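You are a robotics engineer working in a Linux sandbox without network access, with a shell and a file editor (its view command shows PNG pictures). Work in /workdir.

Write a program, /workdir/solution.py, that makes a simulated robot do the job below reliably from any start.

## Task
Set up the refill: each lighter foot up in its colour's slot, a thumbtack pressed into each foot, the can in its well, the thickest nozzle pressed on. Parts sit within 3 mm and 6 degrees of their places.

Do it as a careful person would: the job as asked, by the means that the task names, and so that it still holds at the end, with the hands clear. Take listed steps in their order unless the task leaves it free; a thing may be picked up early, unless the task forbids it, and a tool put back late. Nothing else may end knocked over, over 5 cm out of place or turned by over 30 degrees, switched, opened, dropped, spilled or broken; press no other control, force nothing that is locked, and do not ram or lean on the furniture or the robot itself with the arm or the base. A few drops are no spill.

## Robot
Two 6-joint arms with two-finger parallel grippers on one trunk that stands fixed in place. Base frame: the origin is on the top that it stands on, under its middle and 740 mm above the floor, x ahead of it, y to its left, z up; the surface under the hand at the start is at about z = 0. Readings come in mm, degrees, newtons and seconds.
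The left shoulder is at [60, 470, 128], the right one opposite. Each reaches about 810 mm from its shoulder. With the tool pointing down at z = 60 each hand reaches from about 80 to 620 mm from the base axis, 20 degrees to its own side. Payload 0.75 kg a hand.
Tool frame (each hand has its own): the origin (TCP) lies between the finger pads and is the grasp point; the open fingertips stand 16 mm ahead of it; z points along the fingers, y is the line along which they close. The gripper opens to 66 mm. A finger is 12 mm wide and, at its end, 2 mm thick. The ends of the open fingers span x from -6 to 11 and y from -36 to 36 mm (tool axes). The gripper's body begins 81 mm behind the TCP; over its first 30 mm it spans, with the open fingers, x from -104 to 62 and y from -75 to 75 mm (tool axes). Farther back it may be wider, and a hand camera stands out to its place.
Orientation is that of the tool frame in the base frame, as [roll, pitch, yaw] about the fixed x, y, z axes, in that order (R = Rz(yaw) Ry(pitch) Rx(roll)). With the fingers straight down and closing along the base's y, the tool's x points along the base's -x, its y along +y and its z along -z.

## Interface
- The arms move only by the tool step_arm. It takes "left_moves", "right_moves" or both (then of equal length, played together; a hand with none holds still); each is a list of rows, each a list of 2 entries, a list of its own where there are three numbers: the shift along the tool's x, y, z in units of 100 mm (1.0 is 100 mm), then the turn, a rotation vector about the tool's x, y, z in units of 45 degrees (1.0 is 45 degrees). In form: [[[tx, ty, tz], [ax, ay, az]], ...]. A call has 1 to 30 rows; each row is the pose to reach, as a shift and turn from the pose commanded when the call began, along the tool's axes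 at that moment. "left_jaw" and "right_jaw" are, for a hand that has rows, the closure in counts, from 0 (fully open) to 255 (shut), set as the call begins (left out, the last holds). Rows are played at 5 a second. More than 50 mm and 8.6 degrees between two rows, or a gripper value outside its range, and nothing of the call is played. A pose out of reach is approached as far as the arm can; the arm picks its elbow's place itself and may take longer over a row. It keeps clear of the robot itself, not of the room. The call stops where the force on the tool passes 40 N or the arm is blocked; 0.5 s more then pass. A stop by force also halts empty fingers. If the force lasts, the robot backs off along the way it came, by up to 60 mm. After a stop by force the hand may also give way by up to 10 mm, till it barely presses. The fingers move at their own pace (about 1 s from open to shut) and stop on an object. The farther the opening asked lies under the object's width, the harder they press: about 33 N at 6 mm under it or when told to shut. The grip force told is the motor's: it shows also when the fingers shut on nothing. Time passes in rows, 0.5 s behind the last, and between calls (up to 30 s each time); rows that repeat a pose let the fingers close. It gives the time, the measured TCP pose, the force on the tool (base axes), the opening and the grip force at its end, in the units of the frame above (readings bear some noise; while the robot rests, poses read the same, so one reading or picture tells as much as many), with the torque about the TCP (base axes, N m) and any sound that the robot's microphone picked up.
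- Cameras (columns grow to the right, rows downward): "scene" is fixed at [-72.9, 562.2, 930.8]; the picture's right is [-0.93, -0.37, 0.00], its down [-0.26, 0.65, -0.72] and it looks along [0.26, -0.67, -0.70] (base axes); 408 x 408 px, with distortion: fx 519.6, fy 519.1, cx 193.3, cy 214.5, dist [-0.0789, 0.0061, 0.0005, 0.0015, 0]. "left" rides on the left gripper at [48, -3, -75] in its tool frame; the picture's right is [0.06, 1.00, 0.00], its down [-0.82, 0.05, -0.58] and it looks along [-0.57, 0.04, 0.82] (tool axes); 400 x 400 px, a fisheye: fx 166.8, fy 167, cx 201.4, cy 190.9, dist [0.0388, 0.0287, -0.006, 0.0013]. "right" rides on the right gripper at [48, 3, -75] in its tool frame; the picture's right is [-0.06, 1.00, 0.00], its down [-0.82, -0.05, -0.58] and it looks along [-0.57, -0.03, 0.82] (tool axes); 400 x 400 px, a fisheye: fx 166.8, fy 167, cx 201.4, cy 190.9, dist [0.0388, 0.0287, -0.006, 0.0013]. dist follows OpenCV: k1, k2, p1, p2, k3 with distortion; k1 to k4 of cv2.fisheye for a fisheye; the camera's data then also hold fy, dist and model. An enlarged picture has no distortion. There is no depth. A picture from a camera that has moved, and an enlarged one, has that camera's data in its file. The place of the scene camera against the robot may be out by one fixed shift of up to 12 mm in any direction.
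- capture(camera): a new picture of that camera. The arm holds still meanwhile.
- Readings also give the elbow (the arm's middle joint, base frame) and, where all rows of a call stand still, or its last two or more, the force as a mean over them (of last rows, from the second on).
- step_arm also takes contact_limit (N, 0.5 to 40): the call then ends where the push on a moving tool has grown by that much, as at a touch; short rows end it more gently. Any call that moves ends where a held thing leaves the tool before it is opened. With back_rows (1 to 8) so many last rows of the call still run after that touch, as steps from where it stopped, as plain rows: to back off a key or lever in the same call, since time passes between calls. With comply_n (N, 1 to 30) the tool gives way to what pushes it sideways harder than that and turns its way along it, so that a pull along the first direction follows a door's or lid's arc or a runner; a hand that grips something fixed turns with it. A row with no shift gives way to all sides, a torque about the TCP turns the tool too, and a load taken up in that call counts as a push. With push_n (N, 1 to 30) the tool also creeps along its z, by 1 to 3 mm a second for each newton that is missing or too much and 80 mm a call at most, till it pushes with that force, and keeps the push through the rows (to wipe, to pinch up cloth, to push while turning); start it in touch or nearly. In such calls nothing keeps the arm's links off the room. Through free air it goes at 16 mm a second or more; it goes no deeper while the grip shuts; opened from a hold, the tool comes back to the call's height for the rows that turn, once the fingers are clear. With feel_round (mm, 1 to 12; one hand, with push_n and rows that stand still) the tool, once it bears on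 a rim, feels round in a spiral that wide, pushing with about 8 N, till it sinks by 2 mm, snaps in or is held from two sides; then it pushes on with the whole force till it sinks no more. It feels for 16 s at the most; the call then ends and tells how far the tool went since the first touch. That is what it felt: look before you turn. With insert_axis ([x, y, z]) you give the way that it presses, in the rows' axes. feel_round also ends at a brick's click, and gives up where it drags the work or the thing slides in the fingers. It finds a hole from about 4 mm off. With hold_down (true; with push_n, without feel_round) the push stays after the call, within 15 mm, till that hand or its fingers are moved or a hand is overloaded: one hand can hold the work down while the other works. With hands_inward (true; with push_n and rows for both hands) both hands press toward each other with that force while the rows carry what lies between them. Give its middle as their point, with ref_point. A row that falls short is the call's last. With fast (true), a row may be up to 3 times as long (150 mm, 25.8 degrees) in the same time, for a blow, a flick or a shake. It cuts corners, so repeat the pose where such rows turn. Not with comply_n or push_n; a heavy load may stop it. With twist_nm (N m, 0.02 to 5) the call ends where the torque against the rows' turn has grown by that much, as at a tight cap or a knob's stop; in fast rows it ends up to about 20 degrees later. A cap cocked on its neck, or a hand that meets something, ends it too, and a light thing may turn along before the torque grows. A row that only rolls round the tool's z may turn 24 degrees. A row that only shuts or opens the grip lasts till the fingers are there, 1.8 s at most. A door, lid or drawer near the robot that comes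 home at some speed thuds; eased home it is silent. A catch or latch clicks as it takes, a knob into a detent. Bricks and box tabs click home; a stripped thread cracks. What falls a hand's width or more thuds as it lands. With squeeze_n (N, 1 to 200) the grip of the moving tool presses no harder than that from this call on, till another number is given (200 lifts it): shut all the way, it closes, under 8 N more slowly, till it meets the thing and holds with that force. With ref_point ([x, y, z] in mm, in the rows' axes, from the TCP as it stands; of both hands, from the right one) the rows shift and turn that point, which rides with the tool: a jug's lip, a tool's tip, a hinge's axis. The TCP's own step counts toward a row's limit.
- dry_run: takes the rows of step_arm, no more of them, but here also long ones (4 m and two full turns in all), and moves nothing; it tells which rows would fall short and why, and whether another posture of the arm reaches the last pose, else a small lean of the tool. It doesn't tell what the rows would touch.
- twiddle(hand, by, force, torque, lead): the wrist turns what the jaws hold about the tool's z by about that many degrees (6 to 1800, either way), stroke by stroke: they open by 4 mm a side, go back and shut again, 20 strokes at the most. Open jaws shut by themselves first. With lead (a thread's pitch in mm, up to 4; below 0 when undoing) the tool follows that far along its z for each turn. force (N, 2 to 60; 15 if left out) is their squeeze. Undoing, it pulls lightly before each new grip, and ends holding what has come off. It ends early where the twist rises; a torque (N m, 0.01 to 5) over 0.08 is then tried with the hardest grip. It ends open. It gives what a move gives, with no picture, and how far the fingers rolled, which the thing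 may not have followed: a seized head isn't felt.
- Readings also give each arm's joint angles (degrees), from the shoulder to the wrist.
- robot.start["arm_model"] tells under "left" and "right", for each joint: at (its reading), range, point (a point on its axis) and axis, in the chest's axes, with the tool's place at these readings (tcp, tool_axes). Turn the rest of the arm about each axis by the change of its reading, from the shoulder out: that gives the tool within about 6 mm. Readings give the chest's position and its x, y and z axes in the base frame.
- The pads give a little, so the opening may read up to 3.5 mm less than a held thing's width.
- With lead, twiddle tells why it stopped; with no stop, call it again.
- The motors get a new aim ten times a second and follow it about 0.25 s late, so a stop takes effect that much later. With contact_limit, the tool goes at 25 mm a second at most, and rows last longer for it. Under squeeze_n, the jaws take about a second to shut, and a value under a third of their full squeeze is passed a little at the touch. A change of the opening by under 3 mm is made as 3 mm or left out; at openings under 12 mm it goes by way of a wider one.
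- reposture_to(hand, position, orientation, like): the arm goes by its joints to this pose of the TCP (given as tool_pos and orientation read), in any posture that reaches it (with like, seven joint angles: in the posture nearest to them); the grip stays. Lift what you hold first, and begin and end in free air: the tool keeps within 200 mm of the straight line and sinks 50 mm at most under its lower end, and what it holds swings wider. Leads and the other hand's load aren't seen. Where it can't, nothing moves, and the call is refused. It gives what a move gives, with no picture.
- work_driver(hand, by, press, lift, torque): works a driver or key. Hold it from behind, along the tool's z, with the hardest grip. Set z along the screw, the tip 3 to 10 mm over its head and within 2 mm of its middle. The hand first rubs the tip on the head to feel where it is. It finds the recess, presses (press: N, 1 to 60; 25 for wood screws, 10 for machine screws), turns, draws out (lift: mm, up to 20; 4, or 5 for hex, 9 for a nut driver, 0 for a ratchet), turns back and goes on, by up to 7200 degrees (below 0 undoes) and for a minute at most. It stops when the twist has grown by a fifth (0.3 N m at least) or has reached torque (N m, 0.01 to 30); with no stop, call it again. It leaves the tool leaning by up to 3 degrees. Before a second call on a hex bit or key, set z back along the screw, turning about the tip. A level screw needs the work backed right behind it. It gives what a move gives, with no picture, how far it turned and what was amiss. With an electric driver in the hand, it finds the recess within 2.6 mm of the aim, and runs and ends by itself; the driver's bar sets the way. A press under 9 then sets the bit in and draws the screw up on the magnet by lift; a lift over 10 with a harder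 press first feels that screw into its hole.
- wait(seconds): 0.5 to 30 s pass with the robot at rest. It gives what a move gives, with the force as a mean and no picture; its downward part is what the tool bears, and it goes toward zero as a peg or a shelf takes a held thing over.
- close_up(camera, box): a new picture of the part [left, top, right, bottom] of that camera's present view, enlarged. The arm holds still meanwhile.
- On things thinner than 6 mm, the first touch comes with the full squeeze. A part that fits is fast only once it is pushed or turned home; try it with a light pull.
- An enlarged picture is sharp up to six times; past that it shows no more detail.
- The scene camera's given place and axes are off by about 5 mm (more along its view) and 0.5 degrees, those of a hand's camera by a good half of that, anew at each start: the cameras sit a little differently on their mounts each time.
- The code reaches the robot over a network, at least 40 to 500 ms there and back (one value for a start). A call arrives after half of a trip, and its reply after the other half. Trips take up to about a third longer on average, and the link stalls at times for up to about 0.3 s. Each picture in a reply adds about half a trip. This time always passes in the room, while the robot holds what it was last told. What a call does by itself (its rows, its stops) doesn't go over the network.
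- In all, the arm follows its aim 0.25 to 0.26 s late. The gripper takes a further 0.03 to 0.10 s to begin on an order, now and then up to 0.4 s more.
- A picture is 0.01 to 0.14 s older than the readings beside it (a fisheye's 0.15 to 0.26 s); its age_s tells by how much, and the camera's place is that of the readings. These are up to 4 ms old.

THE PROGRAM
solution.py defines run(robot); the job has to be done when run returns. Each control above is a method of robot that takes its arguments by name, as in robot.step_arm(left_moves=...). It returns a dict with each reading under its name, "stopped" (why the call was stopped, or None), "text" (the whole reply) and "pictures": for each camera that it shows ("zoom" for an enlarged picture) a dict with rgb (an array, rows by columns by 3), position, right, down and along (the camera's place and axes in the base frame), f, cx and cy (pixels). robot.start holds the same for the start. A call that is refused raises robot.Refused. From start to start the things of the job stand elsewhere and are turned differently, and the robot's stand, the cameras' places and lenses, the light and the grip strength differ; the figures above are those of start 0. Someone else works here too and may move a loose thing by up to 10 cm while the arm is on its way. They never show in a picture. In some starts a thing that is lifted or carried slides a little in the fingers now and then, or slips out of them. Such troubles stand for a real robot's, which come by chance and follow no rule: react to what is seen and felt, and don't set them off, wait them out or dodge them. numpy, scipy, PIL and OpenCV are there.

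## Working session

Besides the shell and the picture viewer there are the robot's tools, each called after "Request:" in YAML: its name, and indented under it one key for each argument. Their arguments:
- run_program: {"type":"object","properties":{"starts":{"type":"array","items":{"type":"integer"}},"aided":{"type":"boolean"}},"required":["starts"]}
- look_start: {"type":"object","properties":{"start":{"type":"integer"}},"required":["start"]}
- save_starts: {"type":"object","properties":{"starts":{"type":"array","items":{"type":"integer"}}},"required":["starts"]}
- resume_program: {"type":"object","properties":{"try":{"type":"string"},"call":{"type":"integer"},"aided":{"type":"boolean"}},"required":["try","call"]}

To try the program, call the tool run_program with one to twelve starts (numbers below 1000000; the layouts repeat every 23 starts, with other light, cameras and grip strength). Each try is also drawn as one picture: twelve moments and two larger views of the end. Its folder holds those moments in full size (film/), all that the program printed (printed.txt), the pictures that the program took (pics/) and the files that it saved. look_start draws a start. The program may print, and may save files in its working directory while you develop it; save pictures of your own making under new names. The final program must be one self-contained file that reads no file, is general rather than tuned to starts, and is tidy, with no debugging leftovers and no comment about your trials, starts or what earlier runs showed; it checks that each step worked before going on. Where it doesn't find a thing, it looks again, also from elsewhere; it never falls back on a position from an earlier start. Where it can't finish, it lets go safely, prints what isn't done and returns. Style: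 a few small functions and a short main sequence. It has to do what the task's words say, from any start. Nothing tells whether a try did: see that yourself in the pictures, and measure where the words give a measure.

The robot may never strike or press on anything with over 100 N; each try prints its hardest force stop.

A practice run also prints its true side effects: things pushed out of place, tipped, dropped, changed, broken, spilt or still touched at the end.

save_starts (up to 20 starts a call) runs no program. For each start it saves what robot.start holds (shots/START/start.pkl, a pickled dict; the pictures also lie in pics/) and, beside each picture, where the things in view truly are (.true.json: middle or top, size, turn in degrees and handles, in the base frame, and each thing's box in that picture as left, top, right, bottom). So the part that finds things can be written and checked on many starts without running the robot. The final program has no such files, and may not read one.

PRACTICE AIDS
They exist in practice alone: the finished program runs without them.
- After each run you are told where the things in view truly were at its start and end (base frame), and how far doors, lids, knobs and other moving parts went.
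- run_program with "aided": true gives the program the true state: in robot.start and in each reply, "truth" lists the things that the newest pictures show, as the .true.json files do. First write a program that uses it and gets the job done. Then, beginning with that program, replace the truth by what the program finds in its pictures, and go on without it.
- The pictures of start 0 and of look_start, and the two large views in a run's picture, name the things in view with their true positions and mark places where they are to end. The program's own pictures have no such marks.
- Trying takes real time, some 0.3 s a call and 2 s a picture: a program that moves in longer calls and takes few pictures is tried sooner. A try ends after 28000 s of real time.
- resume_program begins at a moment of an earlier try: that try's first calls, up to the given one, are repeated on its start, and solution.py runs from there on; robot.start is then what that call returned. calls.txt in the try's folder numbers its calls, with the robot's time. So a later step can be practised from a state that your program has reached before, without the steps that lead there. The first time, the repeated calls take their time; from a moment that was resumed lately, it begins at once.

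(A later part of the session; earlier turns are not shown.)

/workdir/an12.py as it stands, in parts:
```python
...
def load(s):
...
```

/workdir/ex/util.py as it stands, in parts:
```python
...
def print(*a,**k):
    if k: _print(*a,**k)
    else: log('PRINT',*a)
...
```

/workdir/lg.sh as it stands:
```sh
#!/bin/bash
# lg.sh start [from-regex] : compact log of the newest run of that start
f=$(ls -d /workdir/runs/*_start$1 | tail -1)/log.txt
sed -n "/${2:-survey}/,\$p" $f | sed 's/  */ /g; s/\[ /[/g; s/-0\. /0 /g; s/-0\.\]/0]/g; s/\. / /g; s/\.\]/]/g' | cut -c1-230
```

Request:
run_program:
  starts: [23,26,32,34,35,36,37,38,39,40,41,42]

```text
start 23: the program ran to its end; ended at 4001 s after 1825 calls; force stops 0; side effects: rf nozzle thick is still touched; picture: runs/038_start23/film.png
truly, at the start (base frame, mm): empty lighter middle [218.0, -355.0, 7.0], turned 16.0 degrees; empty lighter middle [330.0, -376.0, 7.0], turned -4.0 degrees; empty lighter middle [400.0, -356.0, 7.0], turned 30.0 degrees; small gas can middle [280.0, -154.0, 70.0], turned 87.0 degrees; thumbtack middle [166.0, -63.0, 4.0], turned -92.0 degrees; thumbtack middle [171.0, 10.0, 4.0], turned -29.0 degrees; burner tube middle [335.0, 295.0, 104.0], turned -90.0 degrees; wind shield middle [335.0, 295.0, 109.0], turned -90.0 degrees; scrap tray middle [265.0, 455.0, 9.0], turned -90.0 degrees; bench burner middle [335.0, 295.0, 38.0], turned -90.0 degrees; burner leaflet middle [614.0, 325.0, 133.0], turned -90.0 degrees; sooty jet middle [295.0, 165.0, 21.0], turned -90.0 degrees; new jet middle [255.0, 165.0, 21.0], turned -90.0 degrees; light switch rocker middle [736.0, -500.0, 453.0], turned to 7.0 degrees (shut -7.0, open 7.0)
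truly, at the end (base frame, mm): empty lighter middle [361.0, -125.0, 47.0], turned 90.0 degrees; empty lighter middle [361.0, -175.0, 47.0], turned 91.0 degrees; empty lighter middle [361.0, -75.0, 47.0], turned 90.0 degrees; small gas can middle [355.0, -240.0, 76.0], turned 87.0 degrees; thumbtack middle [361.0, -75.0, 89.0], turned 161.0 degrees; thumbtack middle [361.0, -175.0, 89.0], turned -160.0 degrees; thumbtack middle [361.0, -125.0, 89.0], turned 73.0 degrees; thick adapter nozzle middle [356.0, -240.0, 156.0], turned 31.0 degrees; refill leaflet middle [552.0, -159.0, 133.0], turned -90.0 degrees; new jet middle [255.0, 165.0, 21.0], turned -90.0 degrees; burner tube middle [335.0, 295.0, 104.0], turned -90.0 degrees; wind shield middle [335.0, 295.0, 109.0], turned -90.0 degrees
truly, parts that move: light switch rocker turns from -7 (shut) to 7 (open) degrees: 7 at the start, 7 to 7 on the way, 7 at the end
return self.call("step_arm", **self.rows(steps), **options)["stopped"]
           ~~~~~~~~~^^^^^^^^^^^^^^^^^^^^^^^^^^^^^^^^^^^^^^^^^^^
  File "solution.py", line 1554, in call
    if r['time_s']>CAP[0]: raise RuntimeError('cap')
                           ^^^^^^^^^^^^^^^^^^^^^^^^^
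RuntimeError: cap

start 26: the program ran to its end; ended at 143 s after 74 calls; force stops 0; side effects: none; picture: runs/038_start26/film.png
truly, at the start (base frame, mm): empty lighter middle [183.0, -277.0, 7.0], turned 42.0 degrees; empty lighter middle [314.0, -400.0, 7.0], turned -10.0 degrees; empty lighter middle [389.0, -363.0, 7.0], turned -26.0 degrees; small gas can middle [230.0, 38.0, 70.0], turned 99.0 degrees; thumbtack middle [222.0, 138.0, 4.0], turned 35.0 degrees; thumbtack middle [300.0, -29.0, 4.0], turned 163.0 degrees; sooty jet middle [295.0, 165.0, 21.0], turned -90.0 degrees; new jet middle [255.0, 165.0, 21.0], turned -90.0 degrees; middling adapter nozzle middle [245.0, -190.0, 20.0], turned -90.0 degrees; burner tube middle [335.0, 295.0, 104.0], turned -90.0 degrees; wind shield middle [335.0, 295.0, 109.0], turned -90.0 degrees; thin adapter nozzle middle [245.0, -270.0, 20.0], turned -90.0 degrees; bench burner middle [335.0, 295.0, 38.0], turned -90.0 degrees; refill leaflet middle [601.0, -163.0, 133.0], turned -96.0 degrees; light switch rocker middle [736.0, -500.0, 453.0], turned to 7.0 degrees (shut -7.0, open 7.0)
truly, at the end (base frame, mm): empty lighter middle [183.0, -277.0, 7.0], turned 42.0 degrees; empty lighter middle [314.0, -400.0, 7.0], turned -10.0 degrees; empty lighter middle [389.0, -363.0, 7.0], turned -26.0 degrees; small gas can middle [230.0, 38.0, 70.0], turned 99.0 degrees; thumbtack middle [442.0, -55.0, 4.0], turned -22.0 degrees; thumbtack middle [222.0, 138.0, 4.0], turned 35.0 degrees; thumbtack middle [300.0, -29.0, 4.0], turned 163.0 degrees; thick adapter nozzle middle [415.0, -249.0, 6.0], turned -19.0 degrees; sooty jet middle [295.0, 165.0, 21.0], turned -90.0 degrees; new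 jet middle [255.0, 165.0, 21.0], turned -90.0 degrees; burner tube middle [335.0, 295.0, 104.0], turned -90.0 degrees; wind shield middle [335.0, 295.0, 109.0], turned -90.0 degrees; refill leaflet middle [601.0, -163.0, 133.0], turned -96.0 degrees; bench burner middle [335.0, 295.0, 38.0], turned -90.0 degrees; middling adapter nozzle middle [245.0, -190.0, 20.0], turned -90.0 degrees; burner leaflet middle [614.0, 325.0, 133.0], turned -90.0 degrees
truly, parts that move: light switch rocker turns from -7 (shut) to 7 (open) degrees: 7 at the start, 7 to 7 on the way, 7 at the end

start 32: the program ran to its end; ended at 4001 s after 2162 calls; force stops 3, the hardest at 52 N; side effects: none; picture: runs/038_start32/film.png
truly, at the start (base frame, mm): empty lighter middle [80.0, -272.0, 7.0], turned 13.0 degrees; empty lighter middle [161.0, -356.0, 7.0], turned 2.0 degrees; empty lighter middle [249.0, -388.0, 7.0], turned -1.0 degrees; small gas can middle [125.0, -93.0, 70.0], turned -105.0 degrees; thumbtack middle [259.0, -9.0, 4.0], turned -161.0 degrees; thumbtack middle [263.0, -93.0, 4.0], turned 166.0 degrees; thumbtack middle [235.0, -210.0, 4.0], turned 63.0 degrees; thick adapter nozzle middle [307.0, -46.0, 7.0], turned -93.0 degrees; burner tube middle [285.0, 295.0, 104.0], turned -90.0 degrees; wind shield middle [285.0, 295.0, 109.0], turned -90.0 degrees; burner leaflet middle [564.0, 325.0, 133.0], turned -90.0 degrees; bench burner middle [285.0, 295.0, 38.0], turned -90.0 degrees; scrap tray middle [215.0, 455.0, 9.0], turned -90.0 degrees; refill leaflet middle [539.0, -194.0, 133.0], turned -89.0 degrees; light switch rocker middle [686.0, -500.0, 453.0], turned to 7.0 degrees (shut -7.0, open 7.0); thin adapter nozzle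 middle [195.0, -270.0, 20.0], turned -90.0 degrees
truly, at the end (base frame, mm): empty lighter middle [311.0, -125.0, 47.0], turned 91.0 degrees; empty lighter middle [311.0, -175.0, 47.0], turned 90.0 degrees; empty lighter middle [311.0, -75.0, 47.0], turned 90.0 degrees; small gas can middle [306.0, -240.0, 76.0], turned -102.0 degrees; thumbtack middle [310.0, -75.0, 89.0], turned -17.0 degrees; thumbtack middle [311.0, -125.0, 90.0], turned -120.0 degrees; thumbtack middle [311.0, -175.0, 89.0], turned -166.0 degrees; thick adapter nozzle middle [127.0, -87.0, 3.0], turned 140.0 degrees; middling adapter nozzle middle [195.0, -190.0, 20.0], turned -90.0 degrees; burner tube middle [285.0, 295.0, 104.0], turned -90.0 degrees; wind shield middle [285.0, 295.0, 109.0], turned -90.0 degrees; burner leaflet middle [564.0, 325.0, 133.0], turned -90.0 degrees; bench burner middle [285.0, 295.0, 38.0], turned -90.0 degrees; scrap tray middle [215.0, 455.0, 9.0], turned -90.0 degrees; sooty jet middle [245.0, 165.0, 21.0], turned -90.0 degrees
truly, parts that move: light switch rocker turns from -7 (shut) to 7 (open) degrees: 7 at the start, 7 to 7 on the way, 7 at the end
    ~~~~~~~~~^^^
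  File "solution.py", line 384, in wait
    self.call("wait", seconds=seconds)
    ~~~~~~~~~^^^^^^^^^^^^^^^^^^^^^^^^^
  File "solution.py", line 1554, in call
    if r['time_s']>CAP[0]: raise RuntimeError('cap')
                           ^^^^^^^^^^^^^^^^^^^^^^^^^
RuntimeError: cap

start 34: the program ran to its end; ended at 2852 s after 1719 calls; force stops 0; side effects: none; picture: runs/038_start34/film.png
truly, at the start (base frame, mm): empty lighter middle [125.0, -335.0, 7.0], turned 9.0 degrees; empty lighter middle [279.0, -411.0, 7.0], turned 24.0 degrees; empty lighter middle [364.0, -424.0, 7.0], turned 30.0 degrees; small gas can middle [422.0, -250.0, 70.0], turned 87.0 degrees; thumbtack middle [397.0, 30.0, 4.0], turned 157.0 degrees; thumbtack middle [105.0, -161.0, 4.0], turned 167.0 degrees; thumbtack middle [243.0, 23.0, 4.0], turned -107.0 degrees; thick adapter nozzle middle [187.0, -280.0, 3.0], turned 56.0 degrees; burner tube middle [335.0, 295.0, 104.0], turned -90.0 degrees; wind shield middle [335.0, 295.0, 109.0], turned -90.0 degrees; scrap tray middle [265.0, 455.0, 9.0], turned -90.0 degrees; bench burner middle [335.0, 295.0, 38.0], turned -90.0 degrees; burner leaflet middle [614.0, 325.0, 133.0], turned -90.0 degrees; sooty jet middle [295.0, 165.0, 21.0], turned -90.0 degrees; new jet middle [255.0, 165.0, 21.0], turned -90.0 degrees; light switch rocker middle [736.0, -500.0, 453.0], turned to 7.0 degrees (shut -7.0, open 7.0)
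truly, at the end (base frame, mm): empty lighter middle [361.0, -125.0, 47.0], turned 90.0 degrees; empty lighter middle [361.0, -175.0, 47.0], turned 90.0 degrees; empty lighter middle [361.0, -75.0, 47.0], turned 87.0 degrees; small gas can middle [355.0, -239.0, 76.0], turned 85.0 degrees; thumbtack middle [362.0, -175.0, 90.0], turned -169.0 degrees; thumbtack middle [361.0, -125.0, 89.0], turned 165.0 degrees; thumbtack middle [361.0, -75.0, 89.0], turned -162.0 degrees; thick adapter nozzle middle [355.0, -239.0, 146.0], turned -96.0 degrees; burner tube middle [335.0, 295.0, 104.0], turned -90.0 degrees; wind shield middle [335.0, 295.0, 109.0], turned -90.0 degrees; scrap tray middle [265.0, 455.0, 9.0], turned -90.0 degrees; bench burner middle [335.0, 295.0, 38.0], turned -90.0 degrees; burner leaflet middle [614.0, 325.0, 133.0], turned -90.0 degrees; sooty jet middle [295.0, 165.0, 21.0], turned -90.0 degrees; new jet middle [255.0, 165.0, 21.0], turned -90.0 degrees; light switch rocker middle [736.0, -500.0, 453.0], turned to 7.0 degrees (shut -7.0, open 7.0)
truly, parts that move: light switch rocker turns from -7 (shut) to 7 (open) degrees: 7 at the start, 7 to 7 on the way, 7 at the end

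start 35: the program ran to its end; ended at 2847 s after 1442 calls; force stops 0; side effects: none; picture: runs/038_start35/film.png
truly, at the start (base frame, mm): empty lighter middle [148.0, -308.0, 7.0], turned -32.0 degrees; empty lighter middle [328.0, -376.0, 7.0], turned -8.0 degrees; empty lighter middle [412.0, -407.0, 7.0], turned -21.0 degrees; small gas can middle [310.0, 42.0, 70.0], turned -66.0 degrees; thumbtack middle [224.0, 49.0, 4.0], turned 73.0 degrees; thumbtack middle [127.0, -165.0, 4.0], turned -104.0 degrees; thumbtack middle [149.0, -209.0, 4.0], turned 153.0 degrees; thick adapter nozzle middle [186.0, -208.0, 6.0], turned 15.0 degrees; burner tube middle [335.0, 295.0, 104.0], turned -90.0 degrees; wind shield middle [335.0, 295.0, 109.0], turned -90.0 degrees; scrap tray middle [265.0, 455.0, 9.0], turned -90.0 degrees; bench burner middle [335.0, 295.0, 38.0], turned -90.0 degrees; burner leaflet middle [614.0, 325.0, 133.0], turned -90.0 degrees; sooty jet middle [295.0, 165.0, 21.0], turned -90.0 degrees; new jet middle [255.0, 165.0, 21.0], turned -90.0 degrees; light switch rocker middle [736.0, -500.0, 453.0], turned to 7.0 degrees (shut -7.0, open 7.0)
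truly, at the end (base frame, mm): empty lighter middle [362.0, -125.0, 47.0], turned 90.0 degrees; empty lighter middle [361.0, -175.0, 47.0], turned 90.0 degrees; empty lighter middle [361.0, -75.0, 47.0], turned 90.0 degrees; small gas can middle [355.0, -240.0, 76.0], turned -23.0 degrees; thumbtack middle [362.0, -125.0, 89.0], turned -163.0 degrees; thumbtack middle [361.0, -175.0, 89.0], turned -161.0 degrees; thumbtack middle [361.0, -75.0, 89.0], turned 164.0 degrees; thick adapter nozzle middle [355.0, -240.0, 146.0], turned 12.0 degrees; burner tube middle [335.0, 295.0, 104.0], turned -90.0 degrees; wind shield middle [335.0, 295.0, 109.0], turned -90.0 degrees; scrap tray middle [265.0, 455.0, 9.0], turned -90.0 degrees; bench burner middle [335.0, 295.0, 38.0], turned -90.0 degrees; burner leaflet middle [614.0, 325.0, 133.0], turned -90.0 degrees; sooty jet middle [295.0, 165.0, 21.0], turned -90.0 degrees; new jet middle [255.0, 165.0, 21.0], turned -90.0 degrees; light switch rocker middle [736.0, -500.0, 453.0], turned to 7.0 degrees (shut -7.0, open 7.0)
truly, parts that move: light switch rocker turns from -7 (shut) to 7 (open) degrees: 7 at the start, 7 to 7 on the way, 7 at the end

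start 36: the program ran to its end; ended at 3889 s after 2057 calls; force stops 0; side effects: none; picture: runs/038_start36/film.png
truly, at the start (base frame, mm): empty lighter middle [170.0, -374.0, 7.0], turned -5.0 degrees; empty lighter middle [231.0, -419.0, 7.0], turned 0.0 degrees; empty lighter middle [337.0, -413.0, 7.0], turned -1.0 degrees; small gas can middle [238.0, -58.0, 70.0], turned -72.0 degrees; thumbtack middle [267.0, 42.0, 4.0], turned 177.0 degrees; thumbtack middle [52.0, -298.0, 4.0], turned -5.0 degrees; burner tube middle [285.0, 295.0, 104.0], turned -90.0 degrees; wind shield middle [285.0, 295.0, 109.0], turned -90.0 degrees; burner leaflet middle [564.0, 325.0, 133.0], turned -90.0 degrees; scrap tray middle [215.0, 455.0, 9.0], turned -90.0 degrees; bench burner middle [285.0, 295.0, 38.0], turned -90.0 degrees; refill leaflet middle [478.0, -247.0, 133.0], turned -92.0 degrees; sooty jet middle [245.0, 165.0, 21.0], turned -90.0 degrees; new jet middle [205.0, 165.0, 21.0], turned -90.0 degrees
truly, at the end (base frame, mm): empty lighter middle [311.0, -125.0, 47.0], turned 93.0 degrees; empty lighter middle [311.0, -175.0, 47.0], turned 90.0 degrees; empty lighter middle [312.0, -75.0, 47.0], turned 90.0 degrees; small gas can middle [305.0, -240.0, 76.0], turned -73.0 degrees; thumbtack middle [312.0, -75.0, 89.0], turned -134.0 degrees; thumbtack middle [311.0, -125.0, 89.0], turned 134.0 degrees; thumbtack middle [311.0, -175.0, 89.0], turned -167.0 degrees; thick adapter nozzle middle [305.0, -240.0, 146.0], turned 151.0 degrees; burner tube middle [285.0, 295.0, 104.0], turned -90.0 degrees; wind shield middle [285.0, 295.0, 109.0], turned -90.0 degrees; burner leaflet middle [564.0, 325.0, 133.0], turned -90.0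 degrees; scrap tray middle [215.0, 455.0, 9.0], turned -90.0 degrees; bench burner middle [285.0, 295.0, 38.0], turned -90.0 degrees; refill leaflet middle [478.0, -247.0, 133.0], turned -92.0 degrees; sooty jet middle [245.0, 165.0, 21.0], turned -90.0 degrees; new jet middle [205.0, 165.0, 21.0], turned -90.0 degrees
truly, parts that move: light switch rocker turns from -7 (shut) to 7 (open) degrees: 7 at the start, 7 to 7 on the way, 7 at the end

start 37: the program ran to its end; ended at 2471 s after 1381 calls; force stops 0; side effects: none; picture: runs/038_start37/film.png
truly, at the start (base frame, mm): empty lighter middle [169.0, -322.0, 7.0], turned 27.0 degrees; empty lighter middle [310.0, -354.0, 7.0], turned 5.0 degrees; empty lighter middle [363.0, -421.0, 7.0], turned 4.0 degrees; small gas can middle [177.0, -142.0, 70.0], turned -122.0 degrees; thumbtack middle [340.0, 16.0, 4.0], turned 32.0 degrees; thick adapter nozzle middle [193.0, -226.0, 6.0], turned 64.0 degrees; burner tube middle [335.0, 295.0, 104.0], turned -90.0 degrees; wind shield middle [335.0, 295.0, 109.0], turned -90.0 degrees; thin adapter nozzle middle [245.0, -270.0, 20.0], turned -90.0 degrees; scrap tray middle [265.0, 455.0, 9.0], turned -90.0 degrees; bench burner middle [335.0, 295.0, 38.0], turned -90.0 degrees; burner leaflet middle [614.0, 325.0, 133.0], turned -90.0 degrees; middling adapter nozzle middle [245.0, -190.0, 20.0], turned -90.0 degrees; refill leaflet middle [531.0, -179.0, 133.0], turned -87.0 degrees; new jet middle [255.0, 165.0, 21.0], turned -90.0 degrees
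truly, at the end (base frame, mm): empty lighter middle [362.0, -125.0, 47.0], turned 90.0 degrees; empty lighter middle [361.0, -175.0, 47.0], turned 91.0 degrees; empty lighter middle [361.0, -75.0, 47.0], turned 91.0 degrees; small gas can middle [356.0, -240.0, 76.0], turned -121.0 degrees; thumbtack middle [361.0, -175.0, 89.0], turned 101.0 degrees; thumbtack middle [361.0, -75.0, 89.0], turned -174.0 degrees; thumbtack middle [361.0, -125.0, 89.0], turned 167.0 degrees; thick adapter nozzle middle [356.0, -240.0, 146.0], turned 68.0 degrees; burner tube middle [335.0, 295.0, 104.0], turned -90.0 degrees; wind shield middle [335.0, 295.0, 109.0], turned -90.0 degrees; scrap tray middle [265.0, 455.0, 9.0], turned -90.0 degrees; thin adapter nozzle middle [245.0, -270.0, 20.0], turned -90.0 degrees; bench burner middle [335.0, 295.0, 38.0], turned -90.0 degrees; middling adapter nozzle middle [245.0, -190.0, 20.0], turned -90.0 degrees; burner leaflet middle [614.0, 325.0, 133.0], turned -90.0 degrees; refill leaflet middle [531.0, -179.0, 133.0], turned -87.0 degrees
truly, parts that move: light switch rocker turns from -7 (shut) to 7 (open) degrees: 7 at the start, 7 to 7 on the way, 7 at the end

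start 38: the program ran to its end; ended at 2921 s after 1587 calls; force stops 0; side effects: none; picture: runs/038_start38/film.png
truly, at the start (base frame, mm): empty lighter middle [235.0, -390.0, 7.0], turned 40.0 degrees; empty lighter middle [331.0, -402.0, 7.0], turned -7.0 degrees; empty lighter middle [419.0, -368.0, 7.0], turned 6.0 degrees; small gas can middle [307.0, 53.0, 70.0], turned 158.0 degrees; thumbtack middle [209.0, 15.0, 4.0], turned -129.0 degrees; thick adapter nozzle middle [435.0, -115.0, 3.0], turned 4.0 degrees; burner tube middle [335.0, 295.0, 104.0], turned -90.0 degrees; wind shield middle [335.0, 295.0, 109.0], turned -90.0 degrees; scrap tray middle [265.0, 455.0, 9.0], turned -90.0 degrees; bench burner middle [335.0, 295.0, 38.0], turned -90.0 degrees; burner leaflet middle [614.0, 325.0, 133.0], turned -90.0 degrees; middling adapter nozzle middle [245.0, -190.0, 20.0], turned -90.0 degrees; sooty jet middle [295.0, 165.0, 21.0], turned -90.0 degrees; new jet middle [255.0, 165.0, 21.0], turned -90.0 degrees
truly, at the end (base frame, mm): empty lighter middle [361.0, -125.0, 47.0], turned 90.0 degrees; empty lighter middle [361.0, -175.0, 47.0], turned 90.0 degrees; empty lighter middle [362.0, -75.0, 47.0], turned 90.0 degrees; small gas can middle [355.0, -240.0, 76.0], turned 159.0 degrees; thumbtack middle [361.0, -175.0, 89.0], turned -131.0 degrees; thumbtack middle [361.0, -125.0, 89.0], turned 165.0 degrees; thumbtack middle [361.0, -75.0, 89.0], turned -73.0 degrees; thick adapter nozzle middle [355.0, -240.0, 146.0], turned -175.0 degrees; burner tube middle [335.0, 295.0, 104.0], turned -90.0 degrees; wind shield middle [335.0, 295.0, 109.0], turned -90.0 degrees; scrap tray middle [265.0, 455.0, 9.0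], turned -90.0 degrees; bench burner middle [335.0, 295.0, 38.0], turned -90.0 degrees; burner leaflet middle [614.0, 325.0, 133.0], turned -90.0 degrees; middling adapter nozzle middle [245.0, -190.0, 20.0], turned -90.0 degrees; sooty jet middle [295.0, 165.0, 21.0], turned -90.0 degrees; new jet middle [255.0, 165.0, 21.0], turned -90.0 degrees

start 39: the program ran to its end; ended at 4003 s after 1911 calls; force stops 0; side effects: none; picture: runs/038_start39/film.png
truly, at the start (base frame, mm): empty lighter middle [124.0, -293.0, 7.0], turned 2.0 degrees; empty lighter middle [184.0, -333.0, 7.0], turned 10.0 degrees; empty lighter middle [311.0, -345.0, 7.0], turned 33.0 degrees; small gas can middle [295.0, -203.0, 70.0], turned -35.0 degrees; thumbtack middle [428.0, 22.0, 4.0], turned 152.0 degrees; burner tube middle [335.0, 295.0, 104.0], turned -90.0 degrees; wind shield middle [335.0, 295.0, 109.0], turned -90.0 degrees; scrap tray middle [265.0, 455.0, 9.0], turned -90.0 degrees; bench burner middle [335.0, 295.0, 38.0], turned -90.0 degrees; burner leaflet middle [614.0, 325.0, 133.0], turned -90.0 degrees; thin adapter nozzle middle [245.0, -270.0, 20.0], turned -90.0 degrees; new jet middle [255.0, 165.0, 21.0], turned -90.0 degrees; middling adapter nozzle middle [245.0, -190.0, 20.0], turned -90.0 degrees; refill leaflet middle [588.0, -192.0, 133.0], turned -92.0 degrees; light switch rocker middle [736.0, -500.0, 453.0], turned to 7.0 degrees (shut -7.0, open 7.0)
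truly, at the end (base frame, mm): empty lighter middle [362.0, -125.0, 47.0], turned 90.0 degrees; empty lighter middle [361.0, -175.0, 47.0], turned 90.0 degrees; empty lighter middle [361.0, -75.0, 47.0], turned 90.0 degrees; small gas can middle [355.0, -239.0, 76.0], turned -32.0 degrees; thumbtack middle [361.0, -75.0, 89.0], turned 165.0 degrees; thumbtack middle [361.0, -175.0, 89.0], turned -132.0 degrees; thumbtack middle [362.0, -125.0, 89.0], turned -165.0 degrees; refill leaflet middle [588.0, -192.0, 133.0], turned -92.0 degrees; sooty jet middle [295.0, 165.0, 21.0], turned -90.0 degrees; new jet middle [255.0, 165.0, 21.0], turned -90.0 degrees
truly, parts that move: light switch rocker turns from -7 (shut) to 7 (open) degrees: 7 at the start, 7 to 7 on the way, 7 at the end
return self.call("step_arm", **self.rows(steps), **options)["stopped"]
           ~~~~~~~~~^^^^^^^^^^^^^^^^^^^^^^^^^^^^^^^^^^^^^^^^^^^
  File "solution.py", line 1554, in call
    if r['time_s']>CAP[0]: raise RuntimeError('cap')
                           ^^^^^^^^^^^^^^^^^^^^^^^^^
RuntimeError: cap

start 40: the program ran to its end; ended at 4001 s after 2136 calls; force stops 0; side effects: none; picture: runs/038_start40/film.png
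truly, at the start (base frame, mm): empty lighter middle [129.0, -325.0, 7.0], turned 6.0 degrees; empty lighter middle [324.0, -453.0, 7.0], turned 22.0 degrees; empty lighter middle [392.0, -423.0, 7.0], turned -5.0 degrees; small gas can middle [292.0, -125.0, 70.0], turned -140.0 degrees; scrap tray middle [265.0, 405.0, 9.0], turned -90.0 degrees; burner tube middle [335.0, 245.0, 104.0], turned -90.0 degrees; wind shield middle [335.0, 245.0, 109.0], turned -90.0 degrees; bench burner middle [335.0, 245.0, 38.0], turned -90.0 degrees; burner leaflet middle [614.0, 275.0, 133.0], turned -90.0 degrees; refill leaflet middle [556.0, -320.0, 133.0], turned -81.0 degrees; sooty jet middle [295.0, 115.0, 21.0], turned -90.0 degrees; new jet middle [255.0, 115.0, 21.0], turned -90.0 degrees
truly, at the end (base frame, mm): empty lighter middle [361.0, -175.0, 47.0], turned 91.0 degrees; empty lighter middle [361.0, -225.0, 47.0], turned 90.0 degrees; empty lighter middle [361.0, -125.0, 47.0], turned 90.0 degrees; small gas can middle [356.0, -290.0, 76.0], turned -140.0 degrees; thumbtack middle [361.0, -175.0, 89.0], turned 162.0 degrees; thumbtack middle [361.0, -225.0, 89.0], turned 115.0 degrees; thumbtack middle [361.0, -125.0, 90.0], turned 152.0 degrees; thick adapter nozzle middle [356.0, -290.0, 146.0], turned 39.0 degrees; refill leaflet middle [556.0, -320.0, 133.0], turned -81.0 degrees; sooty jet middle [295.0, 115.0, 21.0], turned -90.0 degrees; new jet middle [255.0, 115.0, 21.0], turned -90.0 degrees; burner tube middle [335.0, 245.0, 104.0], turned -90.0 degrees; wind shield middle [335.0, 245.0, 109.0], turned -90.0 degrees
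truly, parts that move: light switch rocker turns from -7 (shut) to 7 (open) degrees: 7 at the start, 7 to 7 on the way, 7 at the end
return self.call("step_arm", **self.rows(steps), **options)["stopped"]
           ~~~~~~~~~^^^^^^^^^^^^^^^^^^^^^^^^^^^^^^^^^^^^^^^^^^^
  File "solution.py", line 1554, in call
    if r['time_s']>CAP[0]: raise RuntimeError('cap')
                           ^^^^^^^^^^^^^^^^^^^^^^^^^
RuntimeError: cap

start 41: the program ran to its end; ended at 3089 s after 1576 calls; force stops 0; side effects: none; picture: runs/038_start41/film.png
truly, at the start (base frame, mm): empty lighter middle [194.0, -371.0, 7.0], turned 13.0 degrees; empty lighter middle [324.0, -368.0, 7.0], turned 10.0 degrees; empty lighter middle [456.0, -391.0, 7.0], turned 0.0 degrees; small gas can middle [177.0, -208.0, 70.0], turned -145.0 degrees; thumbtack middle [136.0, -61.0, 4.0], turned -156.0 degrees; burner tube middle [335.0, 295.0, 104.0], turned -90.0 degrees; wind shield middle [335.0, 295.0, 109.0], turned -90.0 degrees; scrap tray middle [265.0, 455.0, 9.0], turned -90.0 degrees; bench burner middle [335.0, 295.0, 38.0], turned -90.0 degrees; burner leaflet middle [614.0, 325.0, 133.0], turned -90.0 degrees; sooty jet middle [295.0, 165.0, 21.0], turned -90.0 degrees; new jet middle [255.0, 165.0, 21.0], turned -90.0 degrees; refill leaflet middle [612.0, -224.0, 133.0], turned -87.0 degrees
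truly, at the end (base frame, mm): empty lighter middle [362.0, -125.0, 47.0], turned 90.0 degrees; empty lighter middle [362.0, -175.0, 47.0], turned 90.0 degrees; empty lighter middle [361.0, -75.0, 47.0], turned 90.0 degrees; small gas can middle [355.0, -240.0, 76.0], turned -146.0 degrees; thick adapter nozzle middle [355.0, -240.0, 146.0], turned 169.0 degrees; burner tube middle [335.0, 295.0, 104.0], turned -90.0 degrees; wind shield middle [335.0, 295.0, 109.0], turned -90.0 degrees; scrap tray middle [265.0, 455.0, 9.0], turned -90.0 degrees; bench burner middle [335.0, 295.0, 38.0], turned -90.0 degrees; burner leaflet middle [614.0, 325.0, 133.0], turned -90.0 degrees; sooty jet middle [295.0, 165.0, 21.0], turned -90.0 degrees; new jet middle [255.0, 165.0, 21.0], turned -90.0 degrees; refill leaflet middle [612.0, -224.0, 133.0], turned -87.0 degrees

start 42: the program ran to its end; ended at 149 s after 74 calls; force stops 0; side effects: none; picture: runs/038_start42/film.png
truly, at the start (base frame, mm): empty lighter middle [132.0, -287.0, 7.0], turned -15.0 degrees; empty lighter middle [308.0, -367.0, 7.0], turned -8.0 degrees; empty lighter middle [444.0, -322.0, 7.0], turned -17.0 degrees; small gas can middle [116.0, -66.0, 70.0], turned 162.0 degrees; thumbtack middle [407.0, 70.0, 4.0], turned 36.0 degrees; thumbtack middle [358.0, -296.0, 9.0], turned -68.0 degrees; thumbtack middle [452.0, -153.0, 4.0], turned 22.0 degrees; sooty jet middle [295.0, 165.0, 21.0], turned -90.0 degrees; new jet middle [255.0, 165.0, 21.0], turned -90.0 degrees; middling adapter nozzle middle [245.0, -190.0, 20.0], turned -90.0 degrees; burner tube middle [335.0, 295.0, 104.0], turned -90.0 degrees; wind shield middle [335.0, 295.0, 109.0], turned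 -90.0 degrees; refill leaflet middle [601.0, -275.0, 133.0], turned -86.0 degrees; thin adapter nozzle middle [245.0, -270.0, 20.0], turned -90.0 degrees; bench burner middle [335.0, 295.0, 38.0], turned -90.0 degrees; light switch rocker middle [736.0, -500.0, 453.0], turned to 7.0 degrees (shut -7.0, open 7.0)
truly, at the end (base frame, mm): empty lighter middle [132.0, -287.0, 7.0], turned -15.0 degrees; empty lighter middle [308.0, -367.0, 7.0], turned -8.0 degrees; empty lighter middle [444.0, -322.0, 7.0], turned -17.0 degrees; small gas can middle [116.0, -66.0, 70.0], turned 162.0 degrees; thumbtack middle [407.0, 70.0, 4.0], turned 36.0 degrees; thumbtack middle [358.0, -296.0, 9.0], turned -68.0 degrees; thumbtack middle [452.0, -153.0, 4.0], turned 22.0 degrees; thick adapter nozzle middle [381.0, -406.0, 3.0], turned -73.0 degrees; sooty jet middle [295.0, 165.0, 21.0], turned -90.0 degrees; new jet middle [255.0, 165.0, 21.0], turned -90.0 degrees; burner tube middle [335.0, 295.0, 104.0], turned -90.0 degrees; wind shield middle [335.0, 295.0, 109.0], turned -90.0 degrees; refill leaflet middle [601.0, -275.0, 133.0], turned -86.0 degrees; thin adapter nozzle middle [245.0, -270.0, 20.0], turned -90.0 degrees; bench burner middle [335.0, 295.0, 38.0], turned -90.0 degrees; middling adapter nozzle middle [245.0, -190.0, 20.0], turned -90.0 degrees
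truly, parts that move: light switch rocker turns from -7 (shut) to 7 (open) degrees: 7 at the start, 7 to 7 on the way, 7 at the end
```

```bash
cd /workdir; for s in 23 26 32 34 35 36 37 38 39 40 41 42; do echo "== $s"; ./lg.sh $s rack | grep -E "PRINT|end real" | cut -c1-130 | head -14; done
```

```text
== 23
3248 #1458 PRINT Trouble: the black nozzle on the blue can isn't in the hand.
3506 #1587 PRINT Trouble: the black nozzle on the blue can isn't in the hand.
3558 #1612 PRINT Trouble: the black nozzle on the blue can isn't in the hand.
3724 #1693 PRINT Trouble: the right arm was stopped: stopped in row 14 (right hand): the held thing left the tool; the commanded p
4000 #1825 end real 4351 cpu 154
== 26
 137 #69 PRINT Trouble: the left arm can't reach [-61 164 223].
 141 #72 PRINT Trouble: the left arm can't reach [-61 164 223].
 143 #74 PRINT Not done: the red lighter, the yellow lighter, the purple lighter, the green thumbtack on the red lighter, the gree
 143 #74 end real 184 cpu 10
== 32
 649 #311 PRINT Trouble: the left arm was stopped: stopped in row 3 (left hand): the force on the tool passed its limit at 52 N (t
 755 #338 PRINT Trouble: the black nozzle on the blue can isn't as it was.
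1076 #536 PRINT Trouble: the right hand has no free way to [-256 -59 86].
1117 #561 PRINT Trouble: the yellow lighter isn't in the hand.
1559 #822 PRINT Trouble: the green thumbtack on the purple lighter isn't in the hand.
1947 #1019 PRINT Trouble: the left arm refused: row 1 steps farther than a row can; nothing moved.
3174 #1686 PRINT Trouble: the black nozzle on the blue can is nowhere to be seen.
3433 #1838 PRINT Trouble: the right hand has no free way to [-288 16 215].
3735 #2004 PRINT Trouble: the right hand has no free way to [-288 16 215].
4001 #2161 end real 4519 cpu 468
== 34
 681 #426 PRINT Trouble: the black nozzle on the blue can is nowhere to be seen.
2852 #1719 PRINT The refill is set up.
2852 #1719 end real 3283 cpu 133
== 35
1316 #670 PRINT Trouble: the green thumbtack on the purple lighter doesn't sit well in the hand.
1667 #827 PRINT Trouble: the green thumbtack on the yellow lighter isn't as it was.
2847 #1442 PRINT The refill is set up.
2847 #1442 end real 3215 cpu 105
== 36
2670 #1400 PRINT Trouble: the green thumbtack on the red lighter lies awkwardly.
3003 #1606 PRINT Trouble: the green thumbtack on the red lighter lies awkwardly.
3889 #2057 PRINT The refill is set up.
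3889 #2057 end real 4324 cpu 152
== 37
2471 #1381 PRINT The refill is set up.
2471 #1381 end real 2882 cpu 101
== 38
1795 #971 PRINT Trouble: the green thumbtack on the red lighter doesn't sit well in the hand.
1830 #998 PRINT Trouble: the green thumbtack on the red lighter isn't in its place.
2921 #1587 PRINT The refill is set up.
2921 #1587 end real 3297 cpu 122
== 39
1613 #768 PRINT Trouble: the green thumbtack on the purple lighter isn't in the hand.
1648 #780 PRINT Trouble: the left arm refused: row 1 steps farther than a row can; nothing moved.
1654 #783 PRINT Trouble: the left arm refused: row 1 steps farther than a row can; nothing moved.
3495 #1641 PRINT Trouble: the black nozzle on the blue can is nowhere to be seen.
3877 #1829 PRINT Trouble: the black nozzle on the blue can is nowhere to be seen.
4002 #1909 end real 4212 cpu 168
== 40
2593 #1339 PRINT Trouble: the black nozzle on the blue can doesn't sit well in the hand.
2627 #1366 PRINT Trouble: the black nozzle on the blue can isn't in its place.
3373 #1779 PRINT Trouble: the blue can doesn't sit right.
3570 #1877 PRINT Trouble: the blue can doesn't sit right.
3764 #1977 PRINT Trouble: the blue can doesn't sit right.
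4001 #2136 end real 4516 cpu 171
== 41
1003 #507 PRINT Trouble: the green thumbtack on the purple lighter isn't as it was.
1522 #788 PRINT Trouble: the right hand has no free way to [-90 -60 220].
3089 #1576 PRINT The refill is set up.
3089 #1576 end real 3485 cpu 118
== 42
 143 #69 PRINT Trouble: the left arm can't reach [-61 185 220].
 147 #72 PRINT Trouble: the left arm can't reach [-61 185 220].
 149 #74 PRINT Not done: the red lighter, the yellow lighter, the purple lighter, the green thumbtack on the red lighter, the gree
 149 #74 end real 201 cpu 9
```

```bash
cd /workdir; ./lg.sh 26 rack | cut -c1-150 | head -40; ./lg.sh 42 rack | grep -E "learnt|None"; ./lg.sh 37 rack | cut -c1-150| head -26
```

```text
 7 #5 rack [18.4 3 4.6 0.1 1.1 3.4]
 13 #8 rack [-2.5 2.4 -0.9 -0.1 0.2 0 ]
 18 #11 rack [0.3 -0.5 0.3 0 0.1 0 ]
 22 #14 rack [-0.9 -0.9 0.8 -0.1 -0.2 0 ]
 29 #17 rack [0.9 -1.2 1.9 0 0 -0.2]
 35 #20 rack [0.1 -0.7 0.1 -0.3 0 -0.1]
 40 #23 rack [0.4 0.3 0.9 0.2 -0.2 -0.2]
 45 #26 rack [0 -0.4 0 -0.1 -0.4 -0.1]
 54 #30 rack [-0.4 0.1 0 -0.2 0 0 ]
 60 #33 rack [-0.7 -0.7 -0.9 -0.3 0 0.1]
 66 #36 rack [0 0.1 0.2 -0.1 -0.2 0 ]
 71 #39 rack [-0.2 0 0.1 0 0 0 ]
 75 #42 rack [0.1 -1.3 -0.1 -0.1 -0.1 0 ]
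 75 #42 learnt right [0.1 -0.4 -0.5 -1 -0.9 3.8 0 0.1 0.4 0.5 -0.2 0 -2.2 1.8 5.5 -0.3 0.1 0 ] [-361.2 164.3 0.1]
 87 #46 rack [0.9 19.5 -11.5 2.7 -0.7 1.3]
 92 #49 rack [0.3 -3.7 3.3 -0.1 0.2 -0.2]
 99 #52 rack [-2.6 -2.8 2.8 -0.7 0.2 -0.3]
 104 #55 rack [-0.5 -0.2 -0.3 0 0.2 -0.2]
 110 #58 rack [-0.5 -0.1 0 0.1 0.1 0.1]
 116 #61 rack [0.4 0.2 0.2 -0.1 0 0.1]
 126 #65 rack [-0.5 0.1 -0.1 0.1 0.1 0.1]
 137 #69 rack [-0.1 1.4 0.5 0.1 -0.1 -0.1]
 137 #69 learnt left [-0.2 -0.2 0 3.7 -1 -3.4 0 0.1 0 -0.4 -0.2 0 -3 -3.5 2.2 0 0 0.1] [-350.1 164 0 ]
 137 #69 PRINT Trouble: the left arm can't reach [-61 164 223].
 141 #72 PRINT Trouble: the left arm can't reach [-61 164 223].
 143 #74 withdraw
 143 #74 PRINT Not done: the red lighter, the yellow lighter, the purple lighter, the green thumbtack on the red lighter, the green thumbtack on the y
 143 #74 end real 184 cpu 10
 80 #42 learnt right [0.1 0.2 -0.4 -2.3 0.1 2.4 0 0 0.3 0.3 -0.3 0 -2.9 0.3 -0.2 -0.1 -0.3 0 ] [-359.1 166.9 -0.1]
 143 #69 learnt left [-0.2 -0.3 0.7 4.3 -1.1 1.3 0 0.1 -0.5 -0.6 0 0 -0.6 0.3 4.1 0 -0.3 0 ] [-349.2 166.9 -0.1]
 6 #5 rack [17.1 -5.7 4.4 -1.3 2.1 1.9]
 12 #8 rack [0.5 -0.3 -0.4 -0.2 0.2 0 ]
 17 #11 rack [0.5 -0.3 0 0 0.1 0 ]
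 21 #14 rack [-0.2 0 1.5 -0.1 -0.1 0 ]
 28 #17 rack [-1 -2.2 -1.3 -0.3 0.1 -0.2]
 34 #20 rack [0.6 0.2 0.1 0.2 0.1 0.1]
 40 #23 rack [-0.4 0.5 -0.2 -0.1 0.1 0 ]
 45 #26 rack [0.2 0.1 0.2 0.1 0.1 0 ]
 54 #30 rack [-0.1 0.3 -0.2 0.2 0.2 0.1]
 60 #33 rack [-0.2 0.5 -0.1 0.2 0.2 0 ]
 67 #36 rack [-0.1 0 -0.1 -0.1 0.3 0 ]
 74 #39 rack [0 0.3 -0.3 0.1 0.1 0 ]
 78 #42 rack [0.4 0.6 0.2 0.1 0 0 ]
 78 #42 learnt right [0 -0.2 1.1 -0.5 -2.9 1.5 0 0.1 -0.7 0 0.1 0 -1.3 -1.2 2 -0.1 0.1 0 ] [-363.7 167.4 -0.1]
 89 #46 rack [-7.3 7.1 -3.3 0.5 -0.6 -0.4]
 95 #49 rack [1.1 -0.6 0.7 -0.2 0.2 -0.1]
 102 #52 rack [-0.1 1.2 -1.3 0.4 0 0 ]
 106 #55 rack [0.1 0.1 0.5 -0.1 0 -0.1]
 113 #58 rack [-0.4 0 -0.3 0.1 0 0.1]
 119 #61 rack [-0.1 -0.1 0 0 0 0 ]
 128 #65 rack [-0.2 0.5 -0.5 0.1 0.2 0 ]
 139 #69 rack [0 0.1 0.4 0.1 0 -0.1]
 139 #69 learnt left [0 0 0.4 0.2 -0.4 0.7 0 0 -0.6 -0.1 0.4 0 -2.2 0.8 1.7 0.3 0.1 0 ] [-356.7 166.6 0 ]
 149 #73 survey 0 0 0 0
 241 #131 spot@0 ['[-176.2 24.3 127.3] tilt[0 0] yaw-0 0.96']
 246 #135 refit@1 can [-176.4 23.6 127.3] tilt[0 0] yaw0 0.97 moved [-0.2 -0.7 0 ] dz0.0
```

```bash
cd /workdir; python - <<'E'
import pickle,numpy as np
for s in range(20):
    S=pickle.load(open(f'shots/{s}/start.pkl','rb'));print(s,np.round(S['left_tool_pos']).astype(int),np.round(S['left_joint angles']).astype(int),np.round(S['right_tool_pos']).astype(int),np.round(S['right_joint angles']).astype(int))
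E
./lg.sh 39 | awk '$1>=1500 && $1<=1680' | cut -c1-200
```

```text
0 [396 471 243] [ 0 -4  0 92  0 93  0] [ 258 -364  249] [ 28 -25   0 110   0  95  28]
1 [396 471 265] [ 0 -4  0 87  0 97  0] [ 361 -437  271] [  6 -10   0  93   0  98   6]
2 [397 470 270] [ 0 -3  0 86  0 98  0] [ 324 -452  276] [  4 -17   0  99   0  99   4]
3 [395 471 203] [ 0 -4  0 99  0 85  0] [ 306 -324  323] [ 31 -11   0  84   0 108  31]
4 [395 471 203] [ 0 -4  0 99  0 85  0] [ 324 -405  312] [ 14 -14   0  89   0 106  14]
5 [395 471 203] [ 0 -4  0 99  0 85  0] [ 290 -335  314] [ 30 -15   0  90   0 106  30]
6 [396 469 270] [ 0 -3  0 86  0 98  0] [ 296 -428  277] [ 10 -21   0 102   0 100  10]
7 [395 470 203] [ 0 -4  0 99  0 85  0] [ 293 -414  335] [ 14 -19   0  88   0 111  14]
8 [396 471 272] [ 0 -3  0 86  0 99  0] [ 279 -354  278] [ 28 -20   0 101   0 100  28]
9 [396 469 203] [ 0 -4  0 99  0 85  0] [ 300 -331  307] [ 30 -14   0  89   0 105  30]
10 [395 471 203] [ 0 -4  0 99  0 85  0] [ 296 -391  326] [ 18 -18   0  90   0 109  18]
11 [396 470 204] [ 0 -4  0 99  0 85  0] [ 322 -457  339] [  3 -14   0  84   0 111   3]
12 [397 471 289] [  0  -3   0  82   0 102   0] [ 342 -431  295] [  8 -13   0  91   0 102   8]
13 [395 469 203] [ 0 -4  0 99  0 85  0] [ 266 -323  333] [ 36 -16   0  87   0 110  35]
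14 [395 471 204] [ 0 -4  0 99  0 85  0] [ 290 -412  354] [ 14 -18   0  84   0 115  14]
15 [395 470 203] [ 0 -4  0 99  0 85  0] [ 270 -399  319] [ 19 -23   0  95   0 108  19]
16 [395 470 203] [ 0 -4  0 99  0 85  0] [ 319 -367  327] [ 22 -12   0  84   0 109  22]
17 [395 469 203] [ 0 -4  0 99  0 86  0] [ 284 -307  308] [ 36 -13   0  89   0 105  36]
18 [395 470 204] [ 0 -4  0 99  0 86  0] [ 375 -471  308] [  0  -6   0  82   0 105   0]
19 [396 470 255] [ 0 -4  0 89  0 95  0] [ 381 -415  261] [10 -6  0 90  0 96 10]
1509 #729 refit@52 lighter [5.5 90 89.1] tilt[0 -0.1] yaw3 0.93 moved [-0.1 -0.3 1.4] dz2.7
1509 #729 = True 
1513 #731 install tack purple lighter
1513 #731 make_way blue can
1529 #738 spot@54 ['[72.4 187.8 4.4] down46 0.91']
1548 #743 clear_away tack purple lighter
1548 #743 easiest_grasp tack purple lighter
1548 #747 = <right open29> 1.46 
1548 #747 pick tack purple lighter <right open29>
1566 #751 refit@55 thumbta [74.3 188.4 4.4] down46 0.94 moved [1.8 0.6 0 ] dz0.0
1566 #751 spot@56 ['[74.3 188.4 4.4] down46 0.94']
1602 #761 close_in 7 [1.2 1.2 1.7] [0.1 -0.3 0.1]
1609 #766 push 2.6:0(-4.9,-2.5) 0.8:1(-2.6,-0.7) 0.0:3(-1.5,0.5) -0.1:3 -0.2:6 lat [0.5 3.2] F [-6 -6.3 5.8] w 29.6
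1611 #767 grip 0.0/20N/2
1613 #768 !! the green thumbtack on the purple lighter isn't in the hand
1613 #768 PRINT Trouble: the green thumbtack on the purple lighter isn't in the hand.
1616 #770 install tack purple lighter
1616 #770 make_way blue can
1643 #779 spot@57 []
1643 #779 survey 0 0 0 0
1648 #780 !! the left arm refused: row 1 steps farther than a row can; nothing moved
1648 #780 PRINT Trouble: the left arm refused: row 1 steps farther than a row can; nothing moved.
1651 #782 install tack purple lighter
1651 #782 make_way blue can
1654 #783 !! the left arm refused: row 1 steps farther than a row can; nothing moved
1654 #783 PRINT Trouble: the left arm refused: row 1 steps farther than a row can; nothing moved.
1657 #785 install tack purple lighter
1657 #785 make_way blue can
1657 #785 survey 0 0 0 0
```

Request:
save_starts:
  starts: [23,26,32,34,35,36,37,38,39,40,41,42]

```text
shots/23: start.pkl, pics/000_scene.true.json, pics/000_right.true.json, pics/000_left.true.json
shots/26: start.pkl, pics/000_scene.true.json, pics/000_right.true.json, pics/000_left.true.json
shots/32: start.pkl, pics/000_scene.true.json, pics/000_right.true.json, pics/000_left.true.json
shots/34: start.pkl, pics/000_scene.true.json, pics/000_right.true.json, pics/000_left.true.json
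shots/35: start.pkl, pics/000_scene.true.json, pics/000_right.true.json, pics/000_left.true.json
shots/36: start.pkl, pics/000_scene.true.json, pics/000_right.true.json, pics/000_left.true.json
shots/37: start.pkl, pics/000_scene.true.json, pics/000_right.true.json, pics/000_left.true.json
shots/38: start.pkl, pics/000_scene.true.json, pics/000_right.true.json, pics/000_left.true.json
shots/39: start.pkl, pics/000_scene.true.json, pics/000_right.true.json, pics/000_left.true.json
shots/40: start.pkl, pics/000_scene.true.json, pics/000_right.true.json, pics/000_left.true.json
shots/41: start.pkl, pics/000_scene.true.json, pics/000_right.true.json, pics/000_left.true.json
shots/42: start.pkl, pics/000_scene.true.json, pics/000_right.true.json, pics/000_left.true.json
```

```bash
cd /workdir; python - <<'E'
import pickle,numpy as np
for s in [23, 26, 32, 34, 35, 36, 37, 38, 39, 40, 41, 42]:
    S=pickle.load(open(f'shots/{s}/start.pkl','rb'));print(s,np.round(S['left_tool_pos']).astype(int),np.round(S['left_joint angles']).astype(int),np.round(S['right_tool_pos']).astype(int),np.round(S['right_joint angles']).astype(int))
E
```

```text
23 [395 471 203] [ 0 -4  0 99  0 85  0] [ 308 -471  342] [  0 -17   0  85   0 112   0]
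26 [289  -5 223] [ 64  47   0  17   0 117  64] [ 338 -462  343] [  2 -11   0  80   0 112   2]
32 [397 469 295] [  0  -2   0  80   0 103   0] [ 375 -422  300] [  9  -6   0  83   0 104   9]
34 [396 470 203] [ 0 -4  0 99  0 85  0] [ 341 -404  329] [ 13 -10   0  82   0 109  13]
35 [395 471 203] [ 0 -4  0 99  0 85  0] [ 321 -458  342] [  3 -14   0  83   0 112   3]
36 [395 469 203] [ 0 -4  0 99  0 85  0] [ 262 -379  312] [ 24 -23   0  97   0 107  24]
37 [396 471 238] [ 0 -4  0 93  0 92  0] [ 342 -371  244] [ 19 -11   0  99   0  93  19]
38 [397 470 276] [  0  -3   0  84   0 100   0] [ 288 -441  283] [  8 -23   0 103   0 101   7]
39 [395 470 203] [ 0 -4  0 99  0 85  0] [ 332 -428  311] [  9 -14   0  89   0 106   9]
40 [395 469 203] [ 0 -4  0 99  0 86  0] [ 310 -386  354] [ 19 -13   0  79   0 114  19]
41 [395 470 204] [ 0 -4  0 99  0 85  0] [ 271 -384  326] [ 22 -21   0  92   0 110  22]
42 [288  13 220] [ 64  37   0  36   0 108  63] [ 391 -424  272] [ 8 -4  0 86  0 99  8]
```

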